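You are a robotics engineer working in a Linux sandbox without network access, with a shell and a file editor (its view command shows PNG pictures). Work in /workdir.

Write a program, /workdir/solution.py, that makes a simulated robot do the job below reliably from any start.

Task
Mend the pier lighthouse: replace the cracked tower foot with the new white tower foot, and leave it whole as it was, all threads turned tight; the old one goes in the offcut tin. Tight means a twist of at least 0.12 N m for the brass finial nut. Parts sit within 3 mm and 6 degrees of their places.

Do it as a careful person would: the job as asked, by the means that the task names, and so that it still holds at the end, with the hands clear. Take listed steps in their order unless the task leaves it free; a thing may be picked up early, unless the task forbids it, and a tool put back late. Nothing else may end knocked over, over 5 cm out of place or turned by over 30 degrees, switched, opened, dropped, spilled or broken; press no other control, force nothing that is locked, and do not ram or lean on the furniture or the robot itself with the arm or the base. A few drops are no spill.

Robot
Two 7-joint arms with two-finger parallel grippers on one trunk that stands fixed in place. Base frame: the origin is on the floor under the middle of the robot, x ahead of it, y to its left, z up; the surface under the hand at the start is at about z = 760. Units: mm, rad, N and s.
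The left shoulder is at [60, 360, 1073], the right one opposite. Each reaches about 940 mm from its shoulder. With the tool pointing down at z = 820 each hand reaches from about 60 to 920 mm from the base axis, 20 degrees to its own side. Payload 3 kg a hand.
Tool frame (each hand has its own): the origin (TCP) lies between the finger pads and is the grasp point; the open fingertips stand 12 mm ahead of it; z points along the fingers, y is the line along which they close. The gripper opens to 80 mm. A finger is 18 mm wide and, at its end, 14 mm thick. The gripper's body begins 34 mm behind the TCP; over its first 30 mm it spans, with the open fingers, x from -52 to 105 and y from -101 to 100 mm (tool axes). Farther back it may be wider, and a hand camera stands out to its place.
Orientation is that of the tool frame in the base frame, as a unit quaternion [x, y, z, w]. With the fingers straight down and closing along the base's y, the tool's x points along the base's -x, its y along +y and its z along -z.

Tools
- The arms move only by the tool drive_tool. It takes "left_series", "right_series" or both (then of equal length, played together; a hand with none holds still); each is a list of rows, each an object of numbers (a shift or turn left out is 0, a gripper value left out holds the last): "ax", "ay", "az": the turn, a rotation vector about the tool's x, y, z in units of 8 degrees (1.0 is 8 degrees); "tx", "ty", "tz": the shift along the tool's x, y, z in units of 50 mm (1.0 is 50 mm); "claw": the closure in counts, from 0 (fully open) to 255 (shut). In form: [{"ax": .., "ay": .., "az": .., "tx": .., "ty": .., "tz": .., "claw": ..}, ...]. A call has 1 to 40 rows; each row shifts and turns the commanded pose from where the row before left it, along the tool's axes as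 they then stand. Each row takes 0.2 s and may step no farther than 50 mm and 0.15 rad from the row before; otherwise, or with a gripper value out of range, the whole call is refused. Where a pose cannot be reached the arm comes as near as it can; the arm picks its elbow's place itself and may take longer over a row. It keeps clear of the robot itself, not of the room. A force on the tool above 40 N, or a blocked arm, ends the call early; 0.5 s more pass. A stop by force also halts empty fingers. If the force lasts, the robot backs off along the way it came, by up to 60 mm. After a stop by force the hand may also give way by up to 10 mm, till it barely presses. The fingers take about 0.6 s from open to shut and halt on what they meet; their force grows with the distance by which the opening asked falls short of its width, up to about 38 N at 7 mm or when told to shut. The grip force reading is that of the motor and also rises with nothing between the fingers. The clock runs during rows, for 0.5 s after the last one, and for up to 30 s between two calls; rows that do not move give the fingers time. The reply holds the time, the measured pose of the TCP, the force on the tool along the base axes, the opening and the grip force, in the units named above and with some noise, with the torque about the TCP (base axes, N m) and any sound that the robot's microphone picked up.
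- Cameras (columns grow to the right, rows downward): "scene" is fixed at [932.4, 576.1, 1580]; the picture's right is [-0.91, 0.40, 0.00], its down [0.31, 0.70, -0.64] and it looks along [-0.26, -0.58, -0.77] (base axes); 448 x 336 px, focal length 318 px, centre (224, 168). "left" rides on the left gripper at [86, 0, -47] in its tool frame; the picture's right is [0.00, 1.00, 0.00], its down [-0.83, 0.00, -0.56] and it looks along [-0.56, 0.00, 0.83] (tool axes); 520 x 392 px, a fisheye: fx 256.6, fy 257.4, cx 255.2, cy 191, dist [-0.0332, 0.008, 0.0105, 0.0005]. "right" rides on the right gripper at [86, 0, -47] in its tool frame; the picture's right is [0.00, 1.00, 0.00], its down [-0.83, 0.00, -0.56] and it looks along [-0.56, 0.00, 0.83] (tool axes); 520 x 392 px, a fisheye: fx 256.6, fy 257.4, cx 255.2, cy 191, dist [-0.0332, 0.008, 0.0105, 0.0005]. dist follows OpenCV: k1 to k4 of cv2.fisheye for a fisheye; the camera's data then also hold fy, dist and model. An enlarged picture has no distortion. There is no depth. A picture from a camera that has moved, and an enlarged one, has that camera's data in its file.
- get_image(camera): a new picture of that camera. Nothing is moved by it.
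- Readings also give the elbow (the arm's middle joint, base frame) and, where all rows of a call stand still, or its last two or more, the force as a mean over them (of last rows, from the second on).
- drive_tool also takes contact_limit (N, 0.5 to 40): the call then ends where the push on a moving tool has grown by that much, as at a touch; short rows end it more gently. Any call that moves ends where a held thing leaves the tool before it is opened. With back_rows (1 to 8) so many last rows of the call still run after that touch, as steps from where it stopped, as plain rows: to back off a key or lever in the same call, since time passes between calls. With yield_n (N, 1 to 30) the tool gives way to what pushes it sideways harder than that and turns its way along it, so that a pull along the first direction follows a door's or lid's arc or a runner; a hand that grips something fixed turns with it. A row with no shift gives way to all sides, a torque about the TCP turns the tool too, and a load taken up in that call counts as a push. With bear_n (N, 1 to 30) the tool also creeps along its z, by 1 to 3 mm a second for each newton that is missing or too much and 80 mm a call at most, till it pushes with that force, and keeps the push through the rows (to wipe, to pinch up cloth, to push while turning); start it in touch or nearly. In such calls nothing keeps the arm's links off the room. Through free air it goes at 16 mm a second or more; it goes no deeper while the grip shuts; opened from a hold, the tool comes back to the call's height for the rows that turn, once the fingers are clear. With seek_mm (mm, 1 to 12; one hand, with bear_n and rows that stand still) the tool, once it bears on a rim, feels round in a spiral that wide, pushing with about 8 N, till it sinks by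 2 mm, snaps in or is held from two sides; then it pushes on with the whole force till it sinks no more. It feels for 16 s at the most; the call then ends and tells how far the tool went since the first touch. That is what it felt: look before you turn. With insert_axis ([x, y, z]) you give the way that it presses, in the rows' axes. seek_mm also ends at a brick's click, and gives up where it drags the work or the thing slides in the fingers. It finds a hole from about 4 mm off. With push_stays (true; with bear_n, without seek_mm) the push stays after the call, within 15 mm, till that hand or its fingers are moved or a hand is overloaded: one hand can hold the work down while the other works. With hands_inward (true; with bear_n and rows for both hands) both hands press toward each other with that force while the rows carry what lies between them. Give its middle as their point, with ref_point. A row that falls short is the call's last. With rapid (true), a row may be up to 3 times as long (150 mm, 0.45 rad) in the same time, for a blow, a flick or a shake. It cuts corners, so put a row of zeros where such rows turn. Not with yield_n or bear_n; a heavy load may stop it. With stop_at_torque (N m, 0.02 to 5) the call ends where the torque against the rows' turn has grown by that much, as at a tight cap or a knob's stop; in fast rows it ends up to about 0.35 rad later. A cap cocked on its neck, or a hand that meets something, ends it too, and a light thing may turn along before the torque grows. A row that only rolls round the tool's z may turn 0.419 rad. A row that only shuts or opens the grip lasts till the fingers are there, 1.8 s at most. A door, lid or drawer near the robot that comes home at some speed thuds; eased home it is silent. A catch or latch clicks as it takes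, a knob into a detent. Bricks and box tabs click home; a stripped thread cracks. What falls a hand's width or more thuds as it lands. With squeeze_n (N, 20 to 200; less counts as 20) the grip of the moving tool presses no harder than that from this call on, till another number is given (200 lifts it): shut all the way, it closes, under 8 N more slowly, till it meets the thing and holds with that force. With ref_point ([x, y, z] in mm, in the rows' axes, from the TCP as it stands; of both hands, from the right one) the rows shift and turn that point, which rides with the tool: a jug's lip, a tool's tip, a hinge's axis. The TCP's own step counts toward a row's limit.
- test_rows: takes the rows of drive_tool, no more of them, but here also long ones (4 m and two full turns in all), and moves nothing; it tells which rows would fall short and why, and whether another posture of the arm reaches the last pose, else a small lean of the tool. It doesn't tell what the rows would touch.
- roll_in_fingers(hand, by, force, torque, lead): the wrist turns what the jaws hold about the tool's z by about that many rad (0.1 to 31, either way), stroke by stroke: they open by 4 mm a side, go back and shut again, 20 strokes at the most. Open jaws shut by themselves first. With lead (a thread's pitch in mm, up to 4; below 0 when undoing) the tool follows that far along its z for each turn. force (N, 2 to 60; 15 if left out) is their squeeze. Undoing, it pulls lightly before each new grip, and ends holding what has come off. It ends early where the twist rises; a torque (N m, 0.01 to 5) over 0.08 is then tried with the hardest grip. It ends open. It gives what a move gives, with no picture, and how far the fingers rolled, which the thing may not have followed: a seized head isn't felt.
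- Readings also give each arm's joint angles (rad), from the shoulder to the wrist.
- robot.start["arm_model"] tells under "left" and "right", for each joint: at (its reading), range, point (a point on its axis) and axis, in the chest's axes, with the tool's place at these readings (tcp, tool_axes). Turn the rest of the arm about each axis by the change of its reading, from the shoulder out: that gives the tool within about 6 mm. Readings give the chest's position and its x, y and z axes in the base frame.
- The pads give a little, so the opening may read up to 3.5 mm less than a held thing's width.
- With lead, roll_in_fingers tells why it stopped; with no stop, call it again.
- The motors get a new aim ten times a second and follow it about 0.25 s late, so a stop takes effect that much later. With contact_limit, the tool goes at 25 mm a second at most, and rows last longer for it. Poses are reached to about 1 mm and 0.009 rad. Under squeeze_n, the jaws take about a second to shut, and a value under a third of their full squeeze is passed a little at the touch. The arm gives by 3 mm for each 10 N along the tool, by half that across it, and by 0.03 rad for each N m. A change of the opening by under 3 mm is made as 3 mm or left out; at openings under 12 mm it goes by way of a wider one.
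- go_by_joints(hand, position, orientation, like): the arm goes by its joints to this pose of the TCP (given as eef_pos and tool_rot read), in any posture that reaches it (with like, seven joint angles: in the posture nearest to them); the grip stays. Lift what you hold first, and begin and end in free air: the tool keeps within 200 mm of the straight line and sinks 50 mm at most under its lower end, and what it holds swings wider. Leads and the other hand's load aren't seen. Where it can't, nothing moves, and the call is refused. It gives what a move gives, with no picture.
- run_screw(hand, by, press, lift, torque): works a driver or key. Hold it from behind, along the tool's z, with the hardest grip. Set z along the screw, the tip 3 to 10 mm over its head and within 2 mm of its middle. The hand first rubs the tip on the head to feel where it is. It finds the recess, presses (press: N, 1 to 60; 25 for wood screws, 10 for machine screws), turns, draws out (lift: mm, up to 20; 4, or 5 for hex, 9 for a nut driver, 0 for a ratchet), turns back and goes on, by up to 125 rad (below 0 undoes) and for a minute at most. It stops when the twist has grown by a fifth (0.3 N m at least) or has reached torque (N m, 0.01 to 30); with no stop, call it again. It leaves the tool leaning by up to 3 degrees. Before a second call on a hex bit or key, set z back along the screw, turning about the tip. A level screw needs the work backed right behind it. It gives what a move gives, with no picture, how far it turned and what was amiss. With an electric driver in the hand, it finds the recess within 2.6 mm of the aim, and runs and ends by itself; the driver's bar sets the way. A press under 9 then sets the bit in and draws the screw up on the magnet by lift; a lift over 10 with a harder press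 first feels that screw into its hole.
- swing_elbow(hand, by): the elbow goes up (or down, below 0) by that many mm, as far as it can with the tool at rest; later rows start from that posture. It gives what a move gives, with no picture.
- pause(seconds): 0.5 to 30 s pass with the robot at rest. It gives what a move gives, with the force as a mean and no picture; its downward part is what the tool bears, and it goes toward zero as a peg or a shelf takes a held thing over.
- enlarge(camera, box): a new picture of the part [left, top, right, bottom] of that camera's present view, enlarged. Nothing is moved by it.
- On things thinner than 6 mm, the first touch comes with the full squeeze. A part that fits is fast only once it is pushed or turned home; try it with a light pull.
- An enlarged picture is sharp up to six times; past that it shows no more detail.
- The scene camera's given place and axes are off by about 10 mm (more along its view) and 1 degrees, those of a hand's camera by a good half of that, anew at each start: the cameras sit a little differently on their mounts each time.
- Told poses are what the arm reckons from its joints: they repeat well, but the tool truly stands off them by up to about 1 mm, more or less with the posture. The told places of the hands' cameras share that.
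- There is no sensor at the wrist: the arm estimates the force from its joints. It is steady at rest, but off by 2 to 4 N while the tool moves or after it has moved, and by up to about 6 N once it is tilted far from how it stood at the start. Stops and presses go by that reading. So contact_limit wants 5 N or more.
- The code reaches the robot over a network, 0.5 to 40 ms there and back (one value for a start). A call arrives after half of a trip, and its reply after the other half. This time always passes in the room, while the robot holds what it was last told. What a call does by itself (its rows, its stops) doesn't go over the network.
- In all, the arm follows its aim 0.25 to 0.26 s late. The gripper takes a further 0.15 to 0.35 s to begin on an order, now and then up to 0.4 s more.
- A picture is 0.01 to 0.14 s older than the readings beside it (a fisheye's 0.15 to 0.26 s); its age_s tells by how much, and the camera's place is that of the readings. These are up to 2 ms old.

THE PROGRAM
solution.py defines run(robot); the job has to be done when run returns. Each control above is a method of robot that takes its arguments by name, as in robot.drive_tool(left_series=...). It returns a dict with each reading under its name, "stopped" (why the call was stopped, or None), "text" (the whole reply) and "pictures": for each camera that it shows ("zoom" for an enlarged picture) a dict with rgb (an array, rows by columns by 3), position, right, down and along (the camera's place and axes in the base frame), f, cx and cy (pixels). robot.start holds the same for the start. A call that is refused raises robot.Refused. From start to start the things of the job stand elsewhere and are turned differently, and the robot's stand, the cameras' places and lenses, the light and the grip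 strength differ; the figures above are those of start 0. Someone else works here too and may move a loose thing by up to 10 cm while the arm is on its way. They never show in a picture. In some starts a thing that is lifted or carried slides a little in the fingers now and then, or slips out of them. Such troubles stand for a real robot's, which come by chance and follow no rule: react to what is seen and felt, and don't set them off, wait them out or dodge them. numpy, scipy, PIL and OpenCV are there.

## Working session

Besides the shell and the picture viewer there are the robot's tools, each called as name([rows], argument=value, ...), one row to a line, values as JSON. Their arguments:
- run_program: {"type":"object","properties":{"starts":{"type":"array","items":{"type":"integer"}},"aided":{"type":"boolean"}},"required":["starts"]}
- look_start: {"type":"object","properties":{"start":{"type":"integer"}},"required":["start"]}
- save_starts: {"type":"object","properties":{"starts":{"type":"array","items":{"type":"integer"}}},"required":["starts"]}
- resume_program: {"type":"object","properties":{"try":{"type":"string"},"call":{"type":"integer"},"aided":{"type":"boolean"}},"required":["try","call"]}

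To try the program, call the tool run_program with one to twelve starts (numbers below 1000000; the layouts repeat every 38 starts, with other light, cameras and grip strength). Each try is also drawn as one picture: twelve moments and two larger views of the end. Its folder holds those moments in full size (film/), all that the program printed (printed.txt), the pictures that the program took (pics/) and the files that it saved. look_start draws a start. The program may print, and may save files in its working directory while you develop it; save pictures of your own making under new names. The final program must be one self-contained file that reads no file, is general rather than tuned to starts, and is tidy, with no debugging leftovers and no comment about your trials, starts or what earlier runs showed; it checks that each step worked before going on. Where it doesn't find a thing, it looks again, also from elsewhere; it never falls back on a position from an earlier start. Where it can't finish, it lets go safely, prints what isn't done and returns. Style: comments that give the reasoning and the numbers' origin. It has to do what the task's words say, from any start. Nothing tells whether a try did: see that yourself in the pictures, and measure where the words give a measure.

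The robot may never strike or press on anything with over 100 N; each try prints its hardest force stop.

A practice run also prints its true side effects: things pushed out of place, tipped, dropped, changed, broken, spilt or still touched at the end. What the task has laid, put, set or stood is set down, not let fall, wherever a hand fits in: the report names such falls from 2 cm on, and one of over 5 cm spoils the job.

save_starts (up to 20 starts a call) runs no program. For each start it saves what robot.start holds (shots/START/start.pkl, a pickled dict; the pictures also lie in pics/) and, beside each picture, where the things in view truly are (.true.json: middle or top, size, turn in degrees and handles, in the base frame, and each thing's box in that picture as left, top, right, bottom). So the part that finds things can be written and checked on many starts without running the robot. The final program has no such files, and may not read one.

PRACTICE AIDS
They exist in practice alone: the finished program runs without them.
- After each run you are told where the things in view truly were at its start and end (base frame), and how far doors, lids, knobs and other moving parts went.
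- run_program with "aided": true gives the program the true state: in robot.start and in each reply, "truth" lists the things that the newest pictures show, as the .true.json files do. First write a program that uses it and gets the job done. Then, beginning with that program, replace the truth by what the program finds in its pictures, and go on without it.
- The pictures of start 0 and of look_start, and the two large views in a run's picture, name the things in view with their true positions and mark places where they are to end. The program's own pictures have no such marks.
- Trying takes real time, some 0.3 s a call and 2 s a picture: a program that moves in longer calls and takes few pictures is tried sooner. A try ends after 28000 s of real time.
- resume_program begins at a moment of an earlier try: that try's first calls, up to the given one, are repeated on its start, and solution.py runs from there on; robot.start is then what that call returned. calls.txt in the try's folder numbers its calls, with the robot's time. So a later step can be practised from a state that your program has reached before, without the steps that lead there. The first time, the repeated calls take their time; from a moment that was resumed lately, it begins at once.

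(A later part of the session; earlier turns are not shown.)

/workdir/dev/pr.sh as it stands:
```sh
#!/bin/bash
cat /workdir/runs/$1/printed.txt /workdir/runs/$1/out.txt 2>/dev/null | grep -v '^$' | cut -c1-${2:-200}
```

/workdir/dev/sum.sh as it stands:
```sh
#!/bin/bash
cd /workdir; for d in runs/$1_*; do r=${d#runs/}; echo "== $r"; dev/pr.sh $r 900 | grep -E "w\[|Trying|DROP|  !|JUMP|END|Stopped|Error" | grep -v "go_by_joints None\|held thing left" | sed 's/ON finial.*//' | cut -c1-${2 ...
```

run_program(starts=[380,397,417,2000,2001,2002,2003,2004,2005,2006,2007,2008], aided=true)

```text
start 380: the program ran to its end; ended at 506 s after 348 calls; force stops 0; side effects: none; picture: runs/029_start380/film.png
truly, at the start (base frame, mm): model pier middle [761.0, -169.0, 832.0], turned 135.0 degrees; white tower foot middle [915.0, -247.0, 778.0], turned 110.0 degrees; red tower top middle [761.0, -169.0, 833.0], turned 135.0 degrees; black gallery middle [761.0, -169.0, 856.0], turned 135.0 degrees; yellow lantern middle [761.0, -169.0, 869.0], turned 135.0 degrees; green roof middle [761.0, -169.0, 888.0], turned 135.0 degrees; brass finial nut middle [761.0, -169.0, 906.0], turned 135.0 degrees; cracked tower foot middle [761.0, -169.0, 800.0], turned 135.0 degrees; offcut tin top [850.0, 310.0, 761.0], turned 90.0 degrees; tiny mid-size delta jet middle [555.0, -309.0, 786.0], turned 90.0 degrees; model submarine middle [481.0, -15.0, 859.0], turned 93.0 degrees; tiny swept-wing attack jet middle [555.0, -278.0, 786.0], turned 89.0 degrees; aircraft sprue middle [576.0, -256.0, 778.0], turned 90.0 degrees; tiny wide-winged bomber middle [552.0, -220.0, 788.0], turned 90.0 degrees; tiny wide delta jet middle [600.0, -310.0, 768.0],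 turned 90.0 degrees; model aircraft carrier middle [464.0, -204.0, 856.0], turned 90.0 degrees
truly, at the end (base frame, mm): model pier middle [761.0, -168.0, 832.0], turned 136.0 degrees; white tower foot middle [915.0, -247.0, 778.0], turned 110.0 degrees; red tower top middle [779.0, -39.0, 775.0], turned -14.0 degrees; black gallery middle [761.0, -320.0, 768.0], turned 137.0 degrees; yellow lantern middle [640.0, -479.0, 772.0], turned 136.0 degrees; green roof middle [642.0, -400.0, 767.0], turned 136.0 degrees; brass finial nut middle [679.0, -341.0, 770.0], turned -132.0 degrees; cracked tower foot middle [849.0, 309.0, 782.0], turned 146.0 degrees; offcut tin top [850.0, 310.0, 761.0], turned 90.0 degrees; offcut tin middle [850.0, 310.0, 774.0], turned 84.0 degrees; dusting brush middle [935.0, 320.0, 776.0], turned 93.0 degrees; cork sanding block middle [910.0, 150.0, 772.0], turned 98.0 degrees; microfibre cloth middle [847.0, 493.0, 763.0], its own corners [[940.0, 395.0, 763.0], [946.0, 580.0, 763.0], [760.0, 587.0, 763.0], [754.0, 401.0, 763.0]], 100% lying open; weighing tray middle [698.0, 480.0, 767.0], turned 90.0 degrees; dial middle [580.0, 410.0, 808.0], turned to 0.0 degrees (shut 0.0, open 355.0); kitchen timer middle [580.0, 410.0, 777.0], turned 90.0 degrees
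truly, parts that move: dial turns from 0 (shut) to 355 (open) degrees: 0 at the start, 0 to 0 on the way, 0 at the end; kitchen scale tare button slides from 0 (shut) to 2 (open) mm: -0 at the start, -0 to -0 on the way, -0 at the end; booklet cover turns from 0 (shut) to 180 (open) degrees: -0 at the start, -0 to -0 on the way, -0 at the end

start 397: the program ran to its end; ended at 977 s after 650 calls; force stops 0; side effects: none; picture: runs/029_start397/film.png
truly, at the start (base frame, mm): model pier middle [787.0, -186.0, 832.0], turned 145.0 degrees; white tower foot middle [924.0, -277.0, 778.0], turned 105.0 degrees; red tower top middle [787.0, -186.0, 833.0], turned 145.0 degrees; black gallery middle [787.0, -186.0, 856.0], turned 145.0 degrees; yellow lantern middle [787.0, -186.0, 869.0], turned 145.0 degrees; green roof middle [787.0, -186.0, 888.0], turned 145.0 degrees; brass finial nut middle [787.0, -186.0, 906.0], turned 145.0 degrees; cracked tower foot middle [787.0, -186.0, 800.0], turned 145.0 degrees; offcut tin top [850.0, 310.0, 761.0], turned 90.0 degrees; model submarine middle [481.0, -15.0, 859.0], turned 93.0 degrees; model aircraft carrier middle [464.0, -204.0, 856.0], turned 90.0 degrees; dial middle [580.0, 410.0, 808.0], turned to 0.0 degrees (shut 0.0, open 355.0); light runner with three pins middle [582.0, 45.0, 765.0], turned 90.0 degrees; tiny mid-size delta jet middle [555.0, -309.0, 786.0], turned 90.0 degrees; booklet cover middle [636.0, 70.0, 763.0], turned to -0.0 degrees (shut 0.0, open 180.0); tiny swept-wing attack jet middle [555.0, -278.0, 786.0], turned 89.0 degrees
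truly, at the end (base frame, mm): model pier middle [787.0, -186.0, 832.0], turned 145.0 degrees; white tower foot middle [787.0, -186.0, 800.0], turned 86.0 degrees; red tower top middle [787.0, -187.0, 833.0], turned 145.0 degrees; black gallery middle [786.0, -186.0, 856.0], turned 145.0 degrees; yellow lantern middle [786.0, -186.0, 869.0], turned 144.0 degrees; green roof middle [787.0, -186.0, 888.0], turned 144.0 degrees; brass finial nut middle [787.0, -186.0, 906.0], turned 173.0 degrees; cracked tower foot middle [850.0, 307.0, 782.0], turned 141.0 degrees; offcut tin top [850.0, 310.0, 761.0], turned 90.0 degrees; dial middle [580.0, 410.0, 808.0], turned to 0.0 degrees (shut 0.0, open 355.0); kitchen timer middle [580.0, 410.0, 777.0], turned 90.0 degrees; model aircraft carrier middle [464.0, -204.0, 856.0], turned 90.0 degrees; wooden display base middle [449.0, -219.0, 775.0], turned 90.0 degrees; masking tape middle [600.0, 550.0, 772.0], turned 90.0 degrees; aircraft sprue middle [576.0, -256.0, 778.0], turned 90.0 degrees; ship nameplate middle [534.0, -207.0, 786.0], turned 90.0 degrees
truly, parts that move: dial turns from 0 (shut) to 355 (open) degrees: 0 at the start, 0 to 0 on the way, 0 at the end; booklet cover turns from 0 (shut) to 180 (open) degrees: -0 at the start, -0 to -0 on the way, -0 at the end; kitchen scale tare button slides from 0 (shut) to 2 (open) mm: -0 at the start, -0 to -0 on the way, -0 at the end; middle table drawer slides from 0 (shut) to 310 (open) mm: 0 at the start, 0 to 0 on the way, 0 at the end

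start 417: the program ran to its end; ended at 956 s after 624 calls; force stops 0; side effects: none; picture: runs/029_start417/film.png
truly, at the start (base frame, mm): model pier middle [801.0, -138.0, 832.0], turned 152.0 degrees; white tower foot middle [946.0, -214.0, 778.0], turned 113.0 degrees; red tower top middle [801.0, -138.0, 833.0], turned 152.0 degrees; black gallery middle [801.0, -138.0, 856.0], turned 152.0 degrees; yellow lantern middle [801.0, -138.0, 869.0], turned 152.0 degrees; green roof middle [801.0, -138.0, 888.0], turned 152.0 degrees; brass finial nut middle [801.0, -138.0, 906.0], turned 152.0 degrees; cracked tower foot middle [801.0, -138.0, 800.0], turned 152.0 degrees; offcut tin top [850.0, 310.0, 761.0], turned 90.0 degrees; model aircraft carrier middle [464.0, -204.0, 856.0], turned 90.0 degrees; tiny wide-winged bomber middle [552.0, -220.0, 788.0], turned 90.0 degrees; tiny swept-wing attack jet middle [555.0, -278.0, 786.0], turned 89.0 degrees; ship nameplate middle [534.0, -207.0, 786.0], turned 90.0 degrees; tiny mid-size delta jet middle [555.0, -309.0, 786.0], turned 90.0 degrees; aircraft sprue middle [576.0, -256.0, 778.0], turned 90.0 degrees; tiny folded-wing radar plane middle [595.0, -203.0, 772.0], turned 90.0 degrees
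truly, at the end (base frame, mm): model pier middle [802.0, -138.0, 832.0], turned 152.0 degrees; white tower foot middle [802.0, -138.0, 800.0], turned 92.0 degrees; red tower top middle [801.0, -138.0, 833.0], turned 152.0 degrees; black gallery middle [802.0, -137.0, 856.0], turned 152.0 degrees; yellow lantern middle [802.0, -138.0, 869.0], turned 152.0 degrees; green roof middle [801.0, -138.0, 888.0], turned 150.0 degrees; brass finial nut middle [802.0, -138.0, 906.0], turned 175.0 degrees; cracked tower foot middle [850.0, 307.0, 782.0], turned 180.0 degrees; offcut tin top [850.0, 310.0, 761.0], turned 90.0 degrees; dial middle [580.0, 410.0, 808.0], turned to 0.0 degrees (shut 0.0, open 355.0); kitchen timer middle [580.0, 410.0, 777.0], turned 90.0 degrees; tiny mid-size delta jet middle [555.0, -309.0, 786.0], turned 90.0 degrees; model aircraft carrier middle [464.0, -204.0, 856.0], turned 90.0 degrees; wooden display base middle [449.0, -219.0, 775.0], turned 90.0 degrees; masking tape middle [600.0, 550.0, 772.0], turned 90.0 degrees; aircraft sprue middle [576.0, -256.0, 778.0], turned 90.0 degrees
truly, parts that move: dial turns from 0 (shut) to 355 (open) degrees: 0 at the start, 0 to 0 on the way, 0 at the end; kitchen scale tare button slides from 0 (shut) to 2 (open) mm: -0 at the start, -0 to -0 on the way, -0 at the end; booklet cover turns from 0 (shut) to 180 (open) degrees: -0 at the start, -0 to -0 on the way, -0 at the end; middle table drawer slides from 0 (shut) to 310 (open) mm: 0 at the start, 0 to 0 on the way, 0 at the end

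start 2000: the program ran to its end; ended at 911 s after 601 calls; force stops 0; side effects: none; picture: runs/029_start2000/film.png
truly, at the start (base frame, mm): model pier middle [613.0, -81.0, 832.0], turned -33.0 degrees; white tower foot middle [628.0, 21.0, 778.0], turned -71.0 degrees; red tower top middle [613.0, -81.0, 833.0], turned -33.0 degrees; black gallery middle [613.0, -81.0, 856.0], turned -33.0 degrees; yellow lantern middle [613.0, -81.0, 869.0], turned -33.0 degrees; green roof middle [613.0, -81.0, 888.0], turned -33.0 degrees; brass finial nut middle [613.0, -81.0, 906.0], turned -33.0 degrees; cracked tower foot middle [613.0, -81.0, 800.0], turned -33.0 degrees; offcut tin top [700.0, -560.0, 761.0], turned -90.0 degrees; cork sanding block middle [640.0, -400.0, 772.0], turned -82.0 degrees; tiny jet middle [640.0, -228.0, 764.0], turned -90.0 degrees; spare runner middle [640.0, -230.0, 762.0], turned -90.0 degrees
truly, at the end (base frame, mm): model pier middle [613.0, -81.0, 832.0], turned -33.0 degrees; white tower foot middle [613.0, -81.0, 800.0], turned -92.0 degrees; red tower top middle [613.0, -81.0, 833.0], turned -30.0 degrees; black gallery middle [613.0, -81.0, 856.0], turned -30.0 degrees; yellow lantern middle [612.0, -81.0, 869.0], turned -30.0 degrees; green roof middle [612.0, -81.0, 888.0], turned -30.0 degrees; brass finial nut middle [613.0, -81.0, 906.0], turned -30.0 degrees; cracked tower foot middle [700.0, -560.0, 782.0], turned 156.0 degrees; offcut tin top [700.0, -560.0, 761.0], turned -90.0 degrees; cork sanding block middle [640.0, -400.0, 772.0], turned -82.0 degrees; blue detail brush middle [655.0, 419.0, 763.0], turned -93.0 degrees; dusting brush middle [615.0, -570.0, 776.0], turned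 -87.0 degrees; red paint brush middle [695.0, 429.0, 763.0], turned -86.0 degrees
truly, parts that move: middle table drawer slides from 0 (shut) to 310 (open) mm: 0 at the start, 0 to 0 on the way, 0 at the end; right table drawer slides from 0 (shut) to 310 (open) mm: 0 at the start, 0 to 0 on the way, 0 at the end; booklet cover turns from 0 (shut) to 180 (open) degrees: -0 at the start, -0 to -0 on the way, -0 at the end; dial turns from 0 (shut) to 355 (open) degrees: 0 at the start, 0 to 0 on the way, 0 at the end

start 2001: the program ran to its end; ended at 831 s after 557 calls; force stops 0; side effects: none; picture: runs/029_start2001/film.png
truly, at the start (base frame, mm): model pier middle [432.0, -187.0, 832.0], turned -128.0 degrees; white tower foot middle [581.0, -99.0, 778.0], turned -116.0 degrees; red tower top middle [432.0, -187.0, 833.0], turned -128.0 degrees; black gallery middle [432.0, -187.0, 856.0], turned -128.0 degrees; yellow lantern middle [432.0, -187.0, 869.0], turned -128.0 degrees; green roof middle [432.0, -187.0, 888.0], turned -128.0 degrees; brass finial nut middle [432.0, -187.0, 906.0], turned -128.0 degrees; cracked tower foot middle [432.0, -187.0, 800.0], turned -128.0 degrees; offcut tin top [650.0, -610.0, 761.0], turned -90.0 degrees; cork sanding block middle [590.0, -450.0, 772.0], turned -82.0 degrees; dusting brush middle [565.0, -620.0, 776.0], turned -87.0 degrees; offcut tin middle [650.0, -610.0, 774.0], turned -96.0 degrees; frigate hull middle [580.0, 140.0, 769.0], turned -93.0 degrees; tiny jet middle [590.0, -278.0, 764.0], turned -90.0 degrees; spare runner middle [590.0, -280.0, 762.0], turned -90.0 degrees; destroyer hull middle [650.0, 150.0, 769.0], turned -78.0 degrees
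truly, at the end (base frame, mm): model pier middle [432.0, -188.0, 832.0], turned -127.0 degrees; white tower foot middle [432.0, -188.0, 800.0], turned 173.0 degrees; red tower top middle [432.0, -188.0, 833.0], turned -127.0 degrees; black gallery middle [432.0, -188.0, 856.0], turned -128.0 degrees; yellow lantern middle [432.0, -188.0, 869.0], turned -128.0 degrees; green roof middle [432.0, -188.0, 888.0], turned -128.0 degrees; brass finial nut middle [432.0, -188.0, 906.0], turned -51.0 degrees; cracked tower foot middle [650.0, -610.0, 782.0], turned 31.0 degrees; offcut tin top [650.0, -610.0, 761.0], turned -90.0 degrees; cork sanding block middle [590.0, -450.0, 772.0], turned -82.0 degrees; blue detail brush middle [605.0, 369.0, 763.0], turned -93.0 degrees; tiny jet middle [590.0, -278.0, 764.0], turned -90.0 degrees; spare runner middle [590.0, -280.0, 762.0], turned -90.0 degrees; red paint brush middle [645.0, 379.0, 763.0], turned -86.0 degrees; dusting brush middle [565.0, -620.0, 776.0], turned -87.0 degrees
truly, parts that move: middle table drawer slides from 0 (shut) to 310 (open) mm: 0 at the start, 0 to 0 on the way, 0 at the end; right table drawer slides from 0 (shut) to 310 (open) mm: 0 at the start, 0 to 0 on the way, 0 at the end; dial turns from 0 (shut) to 355 (open) degrees: 0 at the start, 0 to 0 on the way, 0 at the end

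start 2002: the program ran to its end; ended at 871 s after 580 calls; force stops 0; side effects: none; picture: runs/029_start2002/film.png
truly, at the start (base frame, mm): model pier middle [663.0, -142.0, 832.0], turned -48.0 degrees; white tower foot middle [534.0, -14.0, 778.0], turned -83.0 degrees; red tower top middle [663.0, -142.0, 833.0], turned -48.0 degrees; black gallery middle [663.0, -142.0, 856.0], turned -48.0 degrees; yellow lantern middle [663.0, -142.0, 869.0], turned -48.0 degrees; green roof middle [663.0, -142.0, 888.0], turned -48.0 degrees; brass finial nut middle [663.0, -142.0, 906.0], turned -48.0 degrees; cracked tower foot middle [663.0, -142.0, 800.0], turned -48.0 degrees; offcut tin top [600.0, -610.0, 761.0], turned -90.0 degrees; cork sanding block middle [540.0, -450.0, 772.0], turned -82.0 degrees; tiny jet middle [540.0, -278.0, 764.0], turned -90.0 degrees; spare runner middle [540.0, -280.0, 762.0], turned -90.0 degrees; dusting brush middle [515.0, -620.0, 776.0], turned -87.0 degrees; frigate hull middle [530.0, 140.0, 769.0], turned -93.0 degrees; offcut tin middle [600.0, -610.0, 774.0], turned -96.0 degrees; destroyer hull middle [600.0, 150.0, 769.0], turned -78.0 degrees
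truly, at the end (base frame, mm): model pier middle [663.0, -141.0, 832.0], turned -48.0 degrees; white tower foot middle [663.0, -141.0, 800.0], turned -168.0 degrees; red tower top middle [663.0, -141.0, 833.0], turned -48.0 degrees; black gallery middle [663.0, -141.0, 856.0], turned -48.0 degrees; yellow lantern middle [663.0, -141.0, 869.0], turned -48.0 degrees; green roof middle [663.0, -141.0, 888.0], turned -40.0 degrees; brass finial nut middle [663.0, -141.0, 906.0], turned 20.0 degrees; cracked tower foot middle [599.0, -609.0, 782.0], turned -23.0 degrees; offcut tin top [600.0, -610.0, 761.0], turned -90.0 degrees; cork sanding block middle [540.0, -450.0, 772.0], turned -82.0 degrees; blue detail brush middle [555.0, 369.0, 763.0], turned -93.0 degrees; red paint brush middle [595.0, 379.0, 763.0], turned -86.0 degrees; tiny jet middle [540.0, -278.0, 764.0], turned -90.0 degrees; spare runner middle [540.0, -280.0, 762.0], turned -90.0 degrees; dusting brush middle [515.0, -620.0, 776.0], turned -87.0 degrees; offcut tin middle [600.0, -610.0, 774.0], turned -96.0 degrees
truly, parts that move: booklet cover turns from 0 (shut) to 180 (open) degrees: -0 at the start, -0 to -0 on the way, -0 at the end; kitchen scale tare button slides from 0 (shut) to 2 (open) mm: -0 at the start, -0 to -0 on the way, -0 at the end; dial turns from 0 (shut) to 355 (open) degrees: 0 at the start, 0 to 0 on the way, 0 at the end

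start 2003: the program ran to its end; ended at 836 s after 556 calls; force stops 0; side effects: none; picture: runs/029_start2003/film.png
truly, at the start (base frame, mm): model pier middle [362.0, -174.0, 832.0], turned -157.0 degrees; white tower foot middle [535.0, -57.0, 778.0], turned -113.0 degrees; red tower top middle [362.0, -174.0, 833.0], turned -157.0 degrees; black gallery middle [362.0, -174.0, 856.0], turned -157.0 degrees; yellow lantern middle [362.0, -174.0, 869.0], turned -157.0 degrees; green roof middle [362.0, -174.0, 888.0], turned -157.0 degrees; brass finial nut middle [362.0, -174.0, 906.0], turned -157.0 degrees; cracked tower foot middle [362.0, -174.0, 800.0], turned -157.0 degrees; offcut tin top [600.0, -660.0, 761.0], turned -90.0 degrees; cork sanding block middle [540.0, -500.0, 772.0], turned -82.0 degrees; dusting brush middle [515.0, -670.0, 776.0], turned -87.0 degrees; offcut tin middle [600.0, -660.0, 774.0], turned -96.0 degrees; tiny jet middle [540.0, -328.0, 764.0], turned -90.0 degrees; spare runner middle [540.0, -330.0, 762.0], turned -90.0 degrees; frigate hull middle [530.0, 90.0, 769.0], turned -93.0 degrees; right table drawer middle [417.0, -637.0, 654.0], slid to 0.0 (shut 0.0, open 310.0)
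truly, at the end (base frame, mm): model pier middle [361.0, -175.0, 832.0], turned -157.0 degrees; white tower foot middle [361.0, -175.0, 800.0], turned -38.0 degrees; red tower top middle [361.0, -175.0, 833.0], turned -157.0 degrees; black gallery middle [361.0, -175.0, 856.0], turned -157.0 degrees; yellow lantern middle [361.0, -175.0, 869.0], turned -159.0 degrees; green roof middle [361.0, -175.0, 888.0], turned -167.0 degrees; brass finial nut middle [361.0, -175.0, 906.0], turned -160.0 degrees; cracked tower foot middle [600.0, -659.0, 782.0], turned 172.0 degrees; offcut tin top [600.0, -660.0, 761.0], turned -90.0 degrees; cork sanding block middle [540.0, -500.0, 772.0], turned -82.0 degrees; tiny jet middle [540.0, -328.0, 764.0], turned -90.0 degrees; spare runner middle [540.0, -330.0, 762.0], turned -90.0 degrees; blue detail brush middle [555.0, 319.0, 763.0], turned -93.0 degrees; red paint brush middle [595.0, 329.0, 763.0], turned -86.0 degrees; dusting brush middle [515.0, -670.0, 776.0], turned -87.0 degrees; offcut tin middle [600.0, -660.0, 774.0], turned -96.0 degrees
truly, parts that move: right table drawer slides from 0 (shut) to 310 (open) mm: 0 at the start, 0 to 0 on the way, 0 at the end; middle table drawer slides from 0 (shut) to 310 (open) mm: 0 at the start, 0 to 0 on the way, 0 at the end; kitchen scale tare button slides from 0 (shut) to 2 (open) mm: -0 at the start, -0 to -0 on the way, -0 at the end; left table drawer slides from 0 (shut) to 310 (open) mm: 0 at the start, 0 to 0 on the way, 0 at the end; dial turns from 0 (shut) to 355 (open) degrees: 0 at the start, 0 to 0 on the way, 0 at the end

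start 2004: the program ran to its end; ended at 831 s after 557 calls; force stops 0; side effects: none; picture: runs/029_start2004/film.png
truly, at the start (base frame, mm): model pier middle [475.0, -74.0, 832.0], turned -42.0 degrees; white tower foot middle [546.0, 17.0, 778.0], turned -71.0 degrees; red tower top middle [475.0, -74.0, 833.0], turned -42.0 degrees; black gallery middle [475.0, -74.0, 856.0], turned -42.0 degrees; yellow lantern middle [475.0, -74.0, 869.0], turned -42.0 degrees; green roof middle [475.0, -74.0, 888.0], turned -42.0 degrees; brass finial nut middle [475.0, -74.0, 906.0], turned -42.0 degrees; cracked tower foot middle [475.0, -74.0, 800.0], turned -42.0 degrees; offcut tin top [600.0, -610.0, 761.0], turned -90.0 degrees; cork sanding block middle [540.0, -450.0, 772.0], turned -82.0 degrees; tiny jet middle [540.0, -278.0, 764.0], turned -90.0 degrees; spare runner middle [540.0, -280.0, 762.0], turned -90.0 degrees; frigate hull middle [530.0, 140.0, 769.0], turned -93.0 degrees; destroyer hull middle [600.0, 150.0, 769.0], turned -78.0 degrees; offcut tin middle [600.0, -610.0, 774.0], turned -96.0 degrees; tug hull middle [685.0, 150.0, 770.0], turned -85.0 degrees
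truly, at the end (base frame, mm): model pier middle [476.0, -74.0, 832.0], turned -41.0 degrees; white tower foot middle [477.0, -74.0, 800.0], turned -101.0 degrees; red tower top middle [476.0, -74.0, 833.0], turned -41.0 degrees; black gallery middle [476.0, -74.0, 856.0], turned -42.0 degrees; yellow lantern middle [476.0, -74.0, 869.0], turned -42.0 degrees; green roof middle [476.0, -74.0, 888.0], turned -36.0 degrees; brass finial nut middle [476.0, -74.0, 906.0], turned 28.0 degrees; cracked tower foot middle [599.0, -609.0, 782.0], turned 147.0 degrees; offcut tin top [600.0, -610.0, 761.0], turned -90.0 degrees; cork sanding block middle [540.0, -450.0, 772.0], turned -82.0 degrees; blue detail brush middle [555.0, 369.0, 763.0], turned -93.0 degrees; red paint brush middle [595.0, 379.0, 763.0], turned -86.0 degrees; tiny jet middle [540.0, -278.0, 764.0], turned -90.0 degrees; spare runner middle [540.0, -280.0, 762.0], turned -90.0 degrees; dusting brush middle [515.0, -620.0, 776.0], turned -87.0 degrees; offcut tin middle [600.0, -610.0, 774.0], turned -96.0 degrees
truly, parts that move: kitchen scale tare button slides from 0 (shut) to 2 (open) mm: -0 at the start, -0 to -0 on the way, -0 at the end; booklet cover turns from 0 (shut) to 180 (open) degrees: -0 at the start, -0 to -0 on the way, -0 at the end; dial turns from 0 (shut) to 355 (open) degrees: 0 at the start, 0 to 0 on the way, 0 at the end

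start 2005: the program ran to its end; ended at 910 s after 640 calls; force stops 0; side effects: none; picture: runs/029_start2005/film.png
truly, at the start (base frame, mm): model pier middle [497.0, -17.0, 832.0], turned -121.0 degrees; white tower foot middle [593.0, -17.0, 778.0], turned -118.0 degrees; red tower top middle [497.0, -17.0, 833.0], turned -121.0 degrees; black gallery middle [497.0, -17.0, 856.0], turned -121.0 degrees; yellow lantern middle [497.0, -17.0, 869.0], turned -121.0 degrees; green roof middle [497.0, -17.0, 888.0], turned -121.0 degrees; brass finial nut middle [497.0, -17.0, 906.0], turned -121.0 degrees; cracked tower foot middle [497.0, -17.0, 800.0], turned -121.0 degrees; offcut tin top [700.0, -560.0, 761.0], turned -90.0 degrees; cork sanding block middle [640.0, -400.0, 772.0], turned -82.0 degrees
truly, at the end (base frame, mm): model pier middle [497.0, -17.0, 832.0], turned -122.0 degrees; white tower foot middle [497.0, -17.0, 800.0], turned -2.0 degrees; red tower top middle [497.0, -16.0, 833.0], turned -152.0 degrees; black gallery middle [497.0, -17.0, 856.0], turned -127.0 degrees; yellow lantern middle [497.0, -17.0, 869.0], turned -122.0 degrees; green roof middle [496.0, -17.0, 888.0], turned -118.0 degrees; brass finial nut middle [497.0, -17.0, 906.0], turned -46.0 degrees; cracked tower foot middle [698.0, -559.0, 782.0], turned 54.0 degrees; offcut tin top [700.0, -560.0, 761.0], turned -90.0 degrees; cork sanding block middle [640.0, -400.0, 772.0], turned -82.0 degrees; blue detail brush middle [655.0, 419.0, 763.0], turned -93.0 degrees; dusting brush middle [615.0, -570.0, 776.0], turned -87.0 degrees; red paint brush middle [695.0, 429.0, 763.0], turned -86.0 degrees
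truly, parts that move: middle table drawer slides from 0 (shut) to 310 (open) mm: 0 at the start, 0 to 0 on the way, 0 at the end; right table drawer slides from 0 (shut) to 310 (open) mm: 0 at the start, 0 to 0 on the way, 0 at the end; left table drawer slides from 0 (shut) to 310 (open) mm: 0 at the start, 0 to 0 on the way, 0 at the end; dial turns from 0 (shut) to 355 (open) degrees: 0 at the start, 0 to 0 on the way, 0 at the end; booklet cover turns from 0 (shut) to 180 (open) degrees: -0 at the start, -0 to -0 on the way, -0 at the end

start 2006: the program ran to its end; ended at 838 s after 563 calls; force stops 0; side effects: none; picture: runs/029_start2006/film.png
truly, at the start (base frame, mm): model pier middle [473.0, -74.0, 832.0], turned -89.0 degrees; white tower foot middle [546.0, 35.0, 778.0], turned -82.0 degrees; red tower top middle [473.0, -74.0, 833.0], turned -89.0 degrees; black gallery middle [473.0, -74.0, 856.0], turned -89.0 degrees; yellow lantern middle [473.0, -74.0, 869.0], turned -89.0 degrees; green roof middle [473.0, -74.0, 888.0], turned -89.0 degrees; brass finial nut middle [473.0, -74.0, 906.0], turned -89.0 degrees; cracked tower foot middle [473.0, -74.0, 800.0], turned -89.0 degrees; offcut tin top [600.0, -560.0, 761.0], turned -90.0 degrees; cork sanding block middle [540.0, -400.0, 772.0], turned -82.0 degrees; tiny jet middle [540.0, -228.0, 764.0], turned -90.0 degrees; spare runner middle [540.0, -230.0, 762.0], turned -90.0 degrees; dusting brush middle [515.0, -570.0, 776.0], turned -87.0 degrees; offcut tin middle [600.0, -560.0, 774.0], turned -96.0 degrees
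truly, at the end (base frame, mm): model pier middle [474.0, -74.0, 832.0], turned -89.0 degrees; white tower foot middle [474.0, -74.0, 800.0], turned 30.0 degrees; red tower top middle [473.0, -74.0, 833.0], turned -89.0 degrees; black gallery middle [473.0, -74.0, 856.0], turned -89.0 degrees; yellow lantern middle [473.0, -74.0, 869.0], turned -86.0 degrees; green roof middle [473.0, -74.0, 888.0], turned -86.0 degrees; brass finial nut middle [474.0, -74.0, 906.0], turned -26.0 degrees; cracked tower foot middle [600.0, -559.0, 782.0], turned 177.0 degrees; offcut tin top [600.0, -560.0, 761.0], turned -90.0 degrees; cork sanding block middle [540.0, -400.0, 772.0], turned -82.0 degrees; blue detail brush middle [555.0, 419.0, 763.0], turned -93.0 degrees; dusting brush middle [515.0, -570.0, 776.0], turned -87.0 degrees; red paint brush middle [595.0, 429.0, 763.0], turned -86.0 degrees; offcut tin middle [600.0, -560.0, 774.0], turned -96.0 degrees; tiny jet middle [540.0, -228.0, 764.0], turned -90.0 degrees; spare runner middle [540.0, -230.0, 762.0], turned -90.0 degrees
truly, parts that move: middle table drawer slides from 0 (shut) to 310 (open) mm: 0 at the start, 0 to 0 on the way, 0 at the end; right table drawer slides from 0 (shut) to 310 (open) mm: 0 at the start, 0 to 0 on the way, 0 at the end; kitchen scale tare button slides from 0 (shut) to 2 (open) mm: -0 at the start, -0 to -0 on the way, -0 at the end; booklet cover turns from 0 (shut) to 180 (open) degrees: -0 at the start, -0 to -0 on the way, -0 at the end; dial turns from 0 (shut) to 355 (open) degrees: 0 at the start, 0 to 0 on the way, 0 at the end

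start 2007: the program ran to its end; ended at 816 s after 557 calls; force stops 0; side effects: none; picture: runs/029_start2007/film.png
truly, at the start (base frame, mm): model pier middle [457.0, -148.0, 832.0], turned -49.0 degrees; white tower foot middle [531.0, -59.0, 778.0], turned -100.0 degrees; red tower top middle [457.0, -148.0, 833.0], turned -49.0 degrees; black gallery middle [457.0, -148.0, 856.0], turned -49.0 degrees; yellow lantern middle [457.0, -148.0, 869.0], turned -49.0 degrees; green roof middle [457.0, -148.0, 888.0], turned -49.0 degrees; brass finial nut middle [456.0, -148.0, 906.0], turned -49.0 degrees; cracked tower foot middle [457.0, -148.0, 800.0], turned -49.0 degrees; offcut tin top [600.0, -660.0, 761.0], turned -90.0 degrees; cork sanding block middle [540.0, -500.0, 772.0], turned -82.0 degrees; tiny jet middle [540.0, -328.0, 764.0], turned -90.0 degrees; spare runner middle [540.0, -330.0, 762.0], turned -90.0 degrees; dusting brush middle [515.0, -670.0, 776.0], turned -87.0 degrees; offcut tin middle [600.0, -660.0, 774.0], turned -96.0 degrees; right table drawer middle [417.0, -637.0, 654.0], slid to 0.0 (shut 0.0, open 310.0)
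truly, at the end (base frame, mm): model pier middle [456.0, -148.0, 832.0], turned -49.0 degrees; white tower foot middle [457.0, -148.0, 800.0], turned -109.0 degrees; red tower top middle [456.0, -148.0, 833.0], turned -49.0 degrees; black gallery middle [456.0, -148.0, 856.0], turned -50.0 degrees; yellow lantern middle [456.0, -148.0, 869.0], turned -50.0 degrees; green roof middle [456.0, -148.0, 888.0], turned -50.0 degrees; brass finial nut middle [456.0, -148.0, 906.0], turned 2.0 degrees; cracked tower foot middle [601.0, -660.0, 782.0], turned -25.0 degrees; offcut tin top [600.0, -660.0, 761.0], turned -90.0 degrees; cork sanding block middle [540.0, -500.0, 772.0], turned -82.0 degrees; tiny jet middle [540.0, -328.0, 764.0], turned -90.0 degrees; spare runner middle [540.0, -330.0, 762.0], turned -90.0 degrees; blue detail brush middle [555.0, 319.0, 763.0], turned -93.0 degrees; red paint brush middle [595.0, 329.0, 763.0], turned -86.0 degrees; dusting brush middle [515.0, -670.0, 776.0], turned -87.0 degrees; left table drawer middle [417.0, 377.0, 654.0], slid to 0.0 (shut 0.0, open 310.0)
truly, parts that move: right table drawer slides from 0 (shut) to 310 (open) mm: 0 at the start, 0 to 0 on the way, 0 at the end; middle table drawer slides from 0 (shut) to 310 (open) mm: 0 at the start, 0 to 0 on the way, 0 at the end; booklet cover turns from 0 (shut) to 180 (open) degrees: -0 at the start, -0 to -0 on the way, -0 at the end; left table drawer slides from 0 (shut) to 310 (open) mm: 0 at the start, 0 to 0 on the way, 0 at the end; dial turns from 0 (shut) to 355 (open) degrees: 0 at the start, 0 to 0 on the way, 0 at the end

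start 2008: the program ran to its end; ended at 844 s after 565 calls; force stops 0; side effects: none; picture: runs/029_start2008/film.png
truly, at the start (base frame, mm): model pier middle [501.0, -91.0, 832.0], turned -105.0 degrees; white tower foot middle [555.0, 43.0, 778.0], turned -102.0 degrees; red tower top middle [501.0, -91.0, 833.0], turned -105.0 degrees; black gallery middle [501.0, -91.0, 856.0], turned -105.0 degrees; yellow lantern middle [501.0, -91.0, 869.0], turned -105.0 degrees; green roof middle [501.0, -91.0, 888.0], turned -105.0 degrees; brass finial nut middle [501.0, -91.0, 906.0], turned -105.0 degrees; cracked tower foot middle [501.0, -91.0, 800.0], turned -105.0 degrees; offcut tin top [600.0, -560.0, 761.0], turned -90.0 degrees; cork sanding block middle [540.0, -400.0, 772.0], turned -82.0 degrees; destroyer hull middle [600.0, 200.0, 769.0], turned -78.0 degrees; tug hull middle [685.0, 200.0, 770.0], turned -85.0 degrees; tiny jet middle [540.0, -228.0, 764.0], turned -90.0 degrees; spare runner middle [540.0, -230.0, 762.0], turned -90.0 degrees; frigate hull middle [530.0, 190.0, 769.0], turned -93.0 degrees; tiny short-winged fighter middle [848.0, 24.0, 768.0], turned -90.0 degrees
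truly, at the end (base frame, mm): model pier middle [501.0, -91.0, 832.0], turned -105.0 degrees; white tower foot middle [501.0, -91.0, 800.0], turned -166.0 degrees; red tower top middle [500.0, -91.0, 833.0], turned -106.0 degrees; black gallery middle [500.0, -91.0, 856.0], turned -105.0 degrees; yellow lantern middle [500.0, -91.0, 869.0], turned -105.0 degrees; green roof middle [500.0, -91.0, 888.0], turned -105.0 degrees; brass finial nut middle [501.0, -91.0, 906.0], turned -101.0 degrees; cracked tower foot middle [600.0, -559.0, 782.0], turned 176.0 degrees; offcut tin top [600.0, -560.0, 761.0], turned -90.0 degrees; cork sanding block middle [540.0, -400.0, 772.0], turned -82.0 degrees; blue detail brush middle [555.0, 419.0, 763.0], turned -93.0 degrees; dusting brush middle [515.0, -570.0, 776.0], turned -87.0 degrees; red paint brush middle [595.0, 429.0, 763.0], turned -86.0 degrees; offcut tin middle [600.0, -560.0, 774.0], turned -96.0 degrees; tiny jet middle [540.0, -228.0, 764.0], turned -90.0 degrees; spare runner middle [540.0, -230.0, 762.0], turned -90.0 degrees
truly, parts that move: middle table drawer slides from 0 (shut) to 310 (open) mm: 0 at the start, 0 to 0 on the way, 0 at the end; kitchen scale tare button slides from 0 (shut) to 2 (open) mm: -0 at the start, -0 to -0 on the way, -0 at the end; booklet cover turns from 0 (shut) to 180 (open) degrees: -0 at the start, -0 to -0 on the way, -0 at the end; dial turns from 0 (shut) to 355 (open) degrees: 0 at the start, 0 to 0 on the way, 0 at the end
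```

```bash
cd /workdir && dev/sum.sh 029 200 | grep -v refused; grep -h -E "calibrated|survey \[" runs/029_start{380,397,417}/out.txt
```

```text
== 029_start2000
Trying again: the lantern has slid in the fingers.
w[145/-34] w[110/-34] w[76/-34] w[44/-35] w[29/-35 T] w[18/-36 T] w[2/-35 T] 576 881.4 
601 911.4 END 3/-33 pier [0. 0.] 0.0 mod [1, 3, 3]
== 029_start2001
w[-151/-129] w[174/-129] w[140/-129] w[105/-129] w[87/-133 T] w[78/-133 T] w[76/-133 T] 532 803.5 
557 831.2 END 76/-127 pier [ 0. -1.] 1.0 mod [0, -1, -1]
== 029_start2002
  ** JUMP 347 put_on/take/pick/grasp/approach:lantern yellow lantern [499.0, -161.0, 772.0] [ 472. -112.  772.] 0
Trying again: the lantern wasn't where it had been.
w[-164/-50] w[162/-50] w[127/-50] w[94/-50] w[89/-49 T] w[73/-51 T] w[69/-53 T] 555 842.3 
580 871.1 END 68/-48 pier [0. 1.] 0.0 mod [0, 0, 0]
== 029_start2003
w[124/-156] w[89/-156] w[55/-156] w[20/-156 T] w[1/-155 T] w[-3/-156 T] 531 807.8 
556 835.8 END -3/-157 pier [-1. -1.] 0.0 mod [-1, 0, -2]
== 029_start2004
w[-154/-43] w[171/-43] w[137/-43] w[104/-44] w[94/-44 T] w[70/-47 T] w[68/-55 T] 532 802.2 
557 830.9 END 69/-41 pier [1. 0.] 1.0 mod [0, -1, -1]
== 029_start2005
  ** JUMP 341 put_on/take/pick/grasp/approach:gallery black gallery [500.0, -260.0, 768.0] [ 476. -313.  768.] 0
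Trying again: the gallery wasn't where it had been.
Trying again: the gallery wasn't where it had been.
w[-153/-126] w[173/-126] w[139/-126] w[105/-126] w[92/-126 T] w[85/-127 T] w[76/-130 T] 615 881.1 
640 910.4 END 76/-122 pier [0. 0.] -1.0 mod [0, -5, 0]
== 029_start2006
  ! 321 put_on/take/pick/grasp/approach:gallery drive_tool None stopped in row 4 (right hand): the arm was blocked (forearm on something outside); the commanded pos
w[-158/-89] w[168/-89] w[134/-89] w[100/-89] w[83/-89 T] w[72/-89 T] w[64/-84 T] 538 809.5 
563 837.6 END 63/-89 pier [1. 0.] 0.0 mod [-1, 0, 3]
== 029_start2007
w[-171/-52] w[154/-52] w[120/-52] w[85/-52] w[80/-52 T] w[69/-68 T] w[51/-72 T] 532 787.1 
557 816.2 END 51/-49 pier [-1.  0.] 0.0 mod [0, -1, -1]
== 029_start2008
w[135/-108] w[100/-108] w[66/-108] w[33/-108] w[20/-108 T] w[11/-107 T] w[4/-108 T] 540 816.7 
565 844.0 END 4/-105 pier [0. 0.] 0.0 mod [-1, 0, 0]
== 029_start380
Trying again: the left arm was stopped on its way.
Trying again: the left arm was stopped on its way.
Trying again: the left arm was stopped on its way.
Trying again: the left arm was stopped on its way.
Trying again: the left arm was stopped on its way.
Trying again: the left arm was stopped on its way.
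Trying again: the left arm was stopped on its way.
Trying again: the left arm was stopped on its way.
Trying again: the left arm was stopped on its way.
Trying again: the left arm was stopped on its way.
Stopped: the step kept going wrong. Not done: put on the new foot, put on the red tower top, put on the gallery, put on the lantern, put on the roof, put on the finial nut, set the pier straight, take
== 029_start397
w[147/142] w[112/142] w[78/142] w[49/142 T] w[31/142 T] w[29/137 T] 625 947.9 
650 977.3 END 28/145 pier [0. 0.] 0.0 mod [1, 0, -1]
== 029_start417
w[141/149] w[107/149] w[73/149] w[44/149 T] w[29/135 T] w[24/134 T] 599 924.8 
624 956.5 END 23/152 pier [1. 0.] 0.0 mod [0, 0, 0]
 28  42.6 calibrated right [-3.45 -3.3   3.61 -0.68  0.15  0.87] [ 760.66 -169.62  760.    -45.1     0.  ]
 58  79.6 calibrated left [-0.15  2.25  7.23  0.28  0.76 -2.1 ] [851.03 310.32 760.   -95.28   0.  ]
 69  95.5 survey [  -0.34   -0.62    0.   -180.1     0.  ] [   1.03    0.32    0.   -179.28    0.  ]
 28  43.4 calibrated right [-3.44 -3.84 -9.22 -0.11  0.9   0.67] [ 787.04 -186.51  760.    -35.44    0.  ]
 58  79.7 calibrated left [-0.49  3.72  5.02 -0.31  0.62 -2.1 ] [850.6  310.5  760.   -94.77   0.  ]
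 69  95.9 survey [   0.04   -0.51    0.   -180.44    0.  ] [   0.6     0.5     0.   -178.77    0.  ]
 28  42.3 calibrated right [-1.64 -0.04  3.93 -0.08 -0.2  -0.11] [ 801.72 -137.79  760.    -28.67    0.  ]
 58  78.1 calibrated left [ 5.06  5.   -3.83  1.98  1.89 -4.9 ] [850.53 312.2  760.   -93.37   0.  ]
 69  94.3 survey [   0.72    0.21    0.   -180.67    0.  ] [   0.53    2.2     0.   -177.37    0.  ]
```

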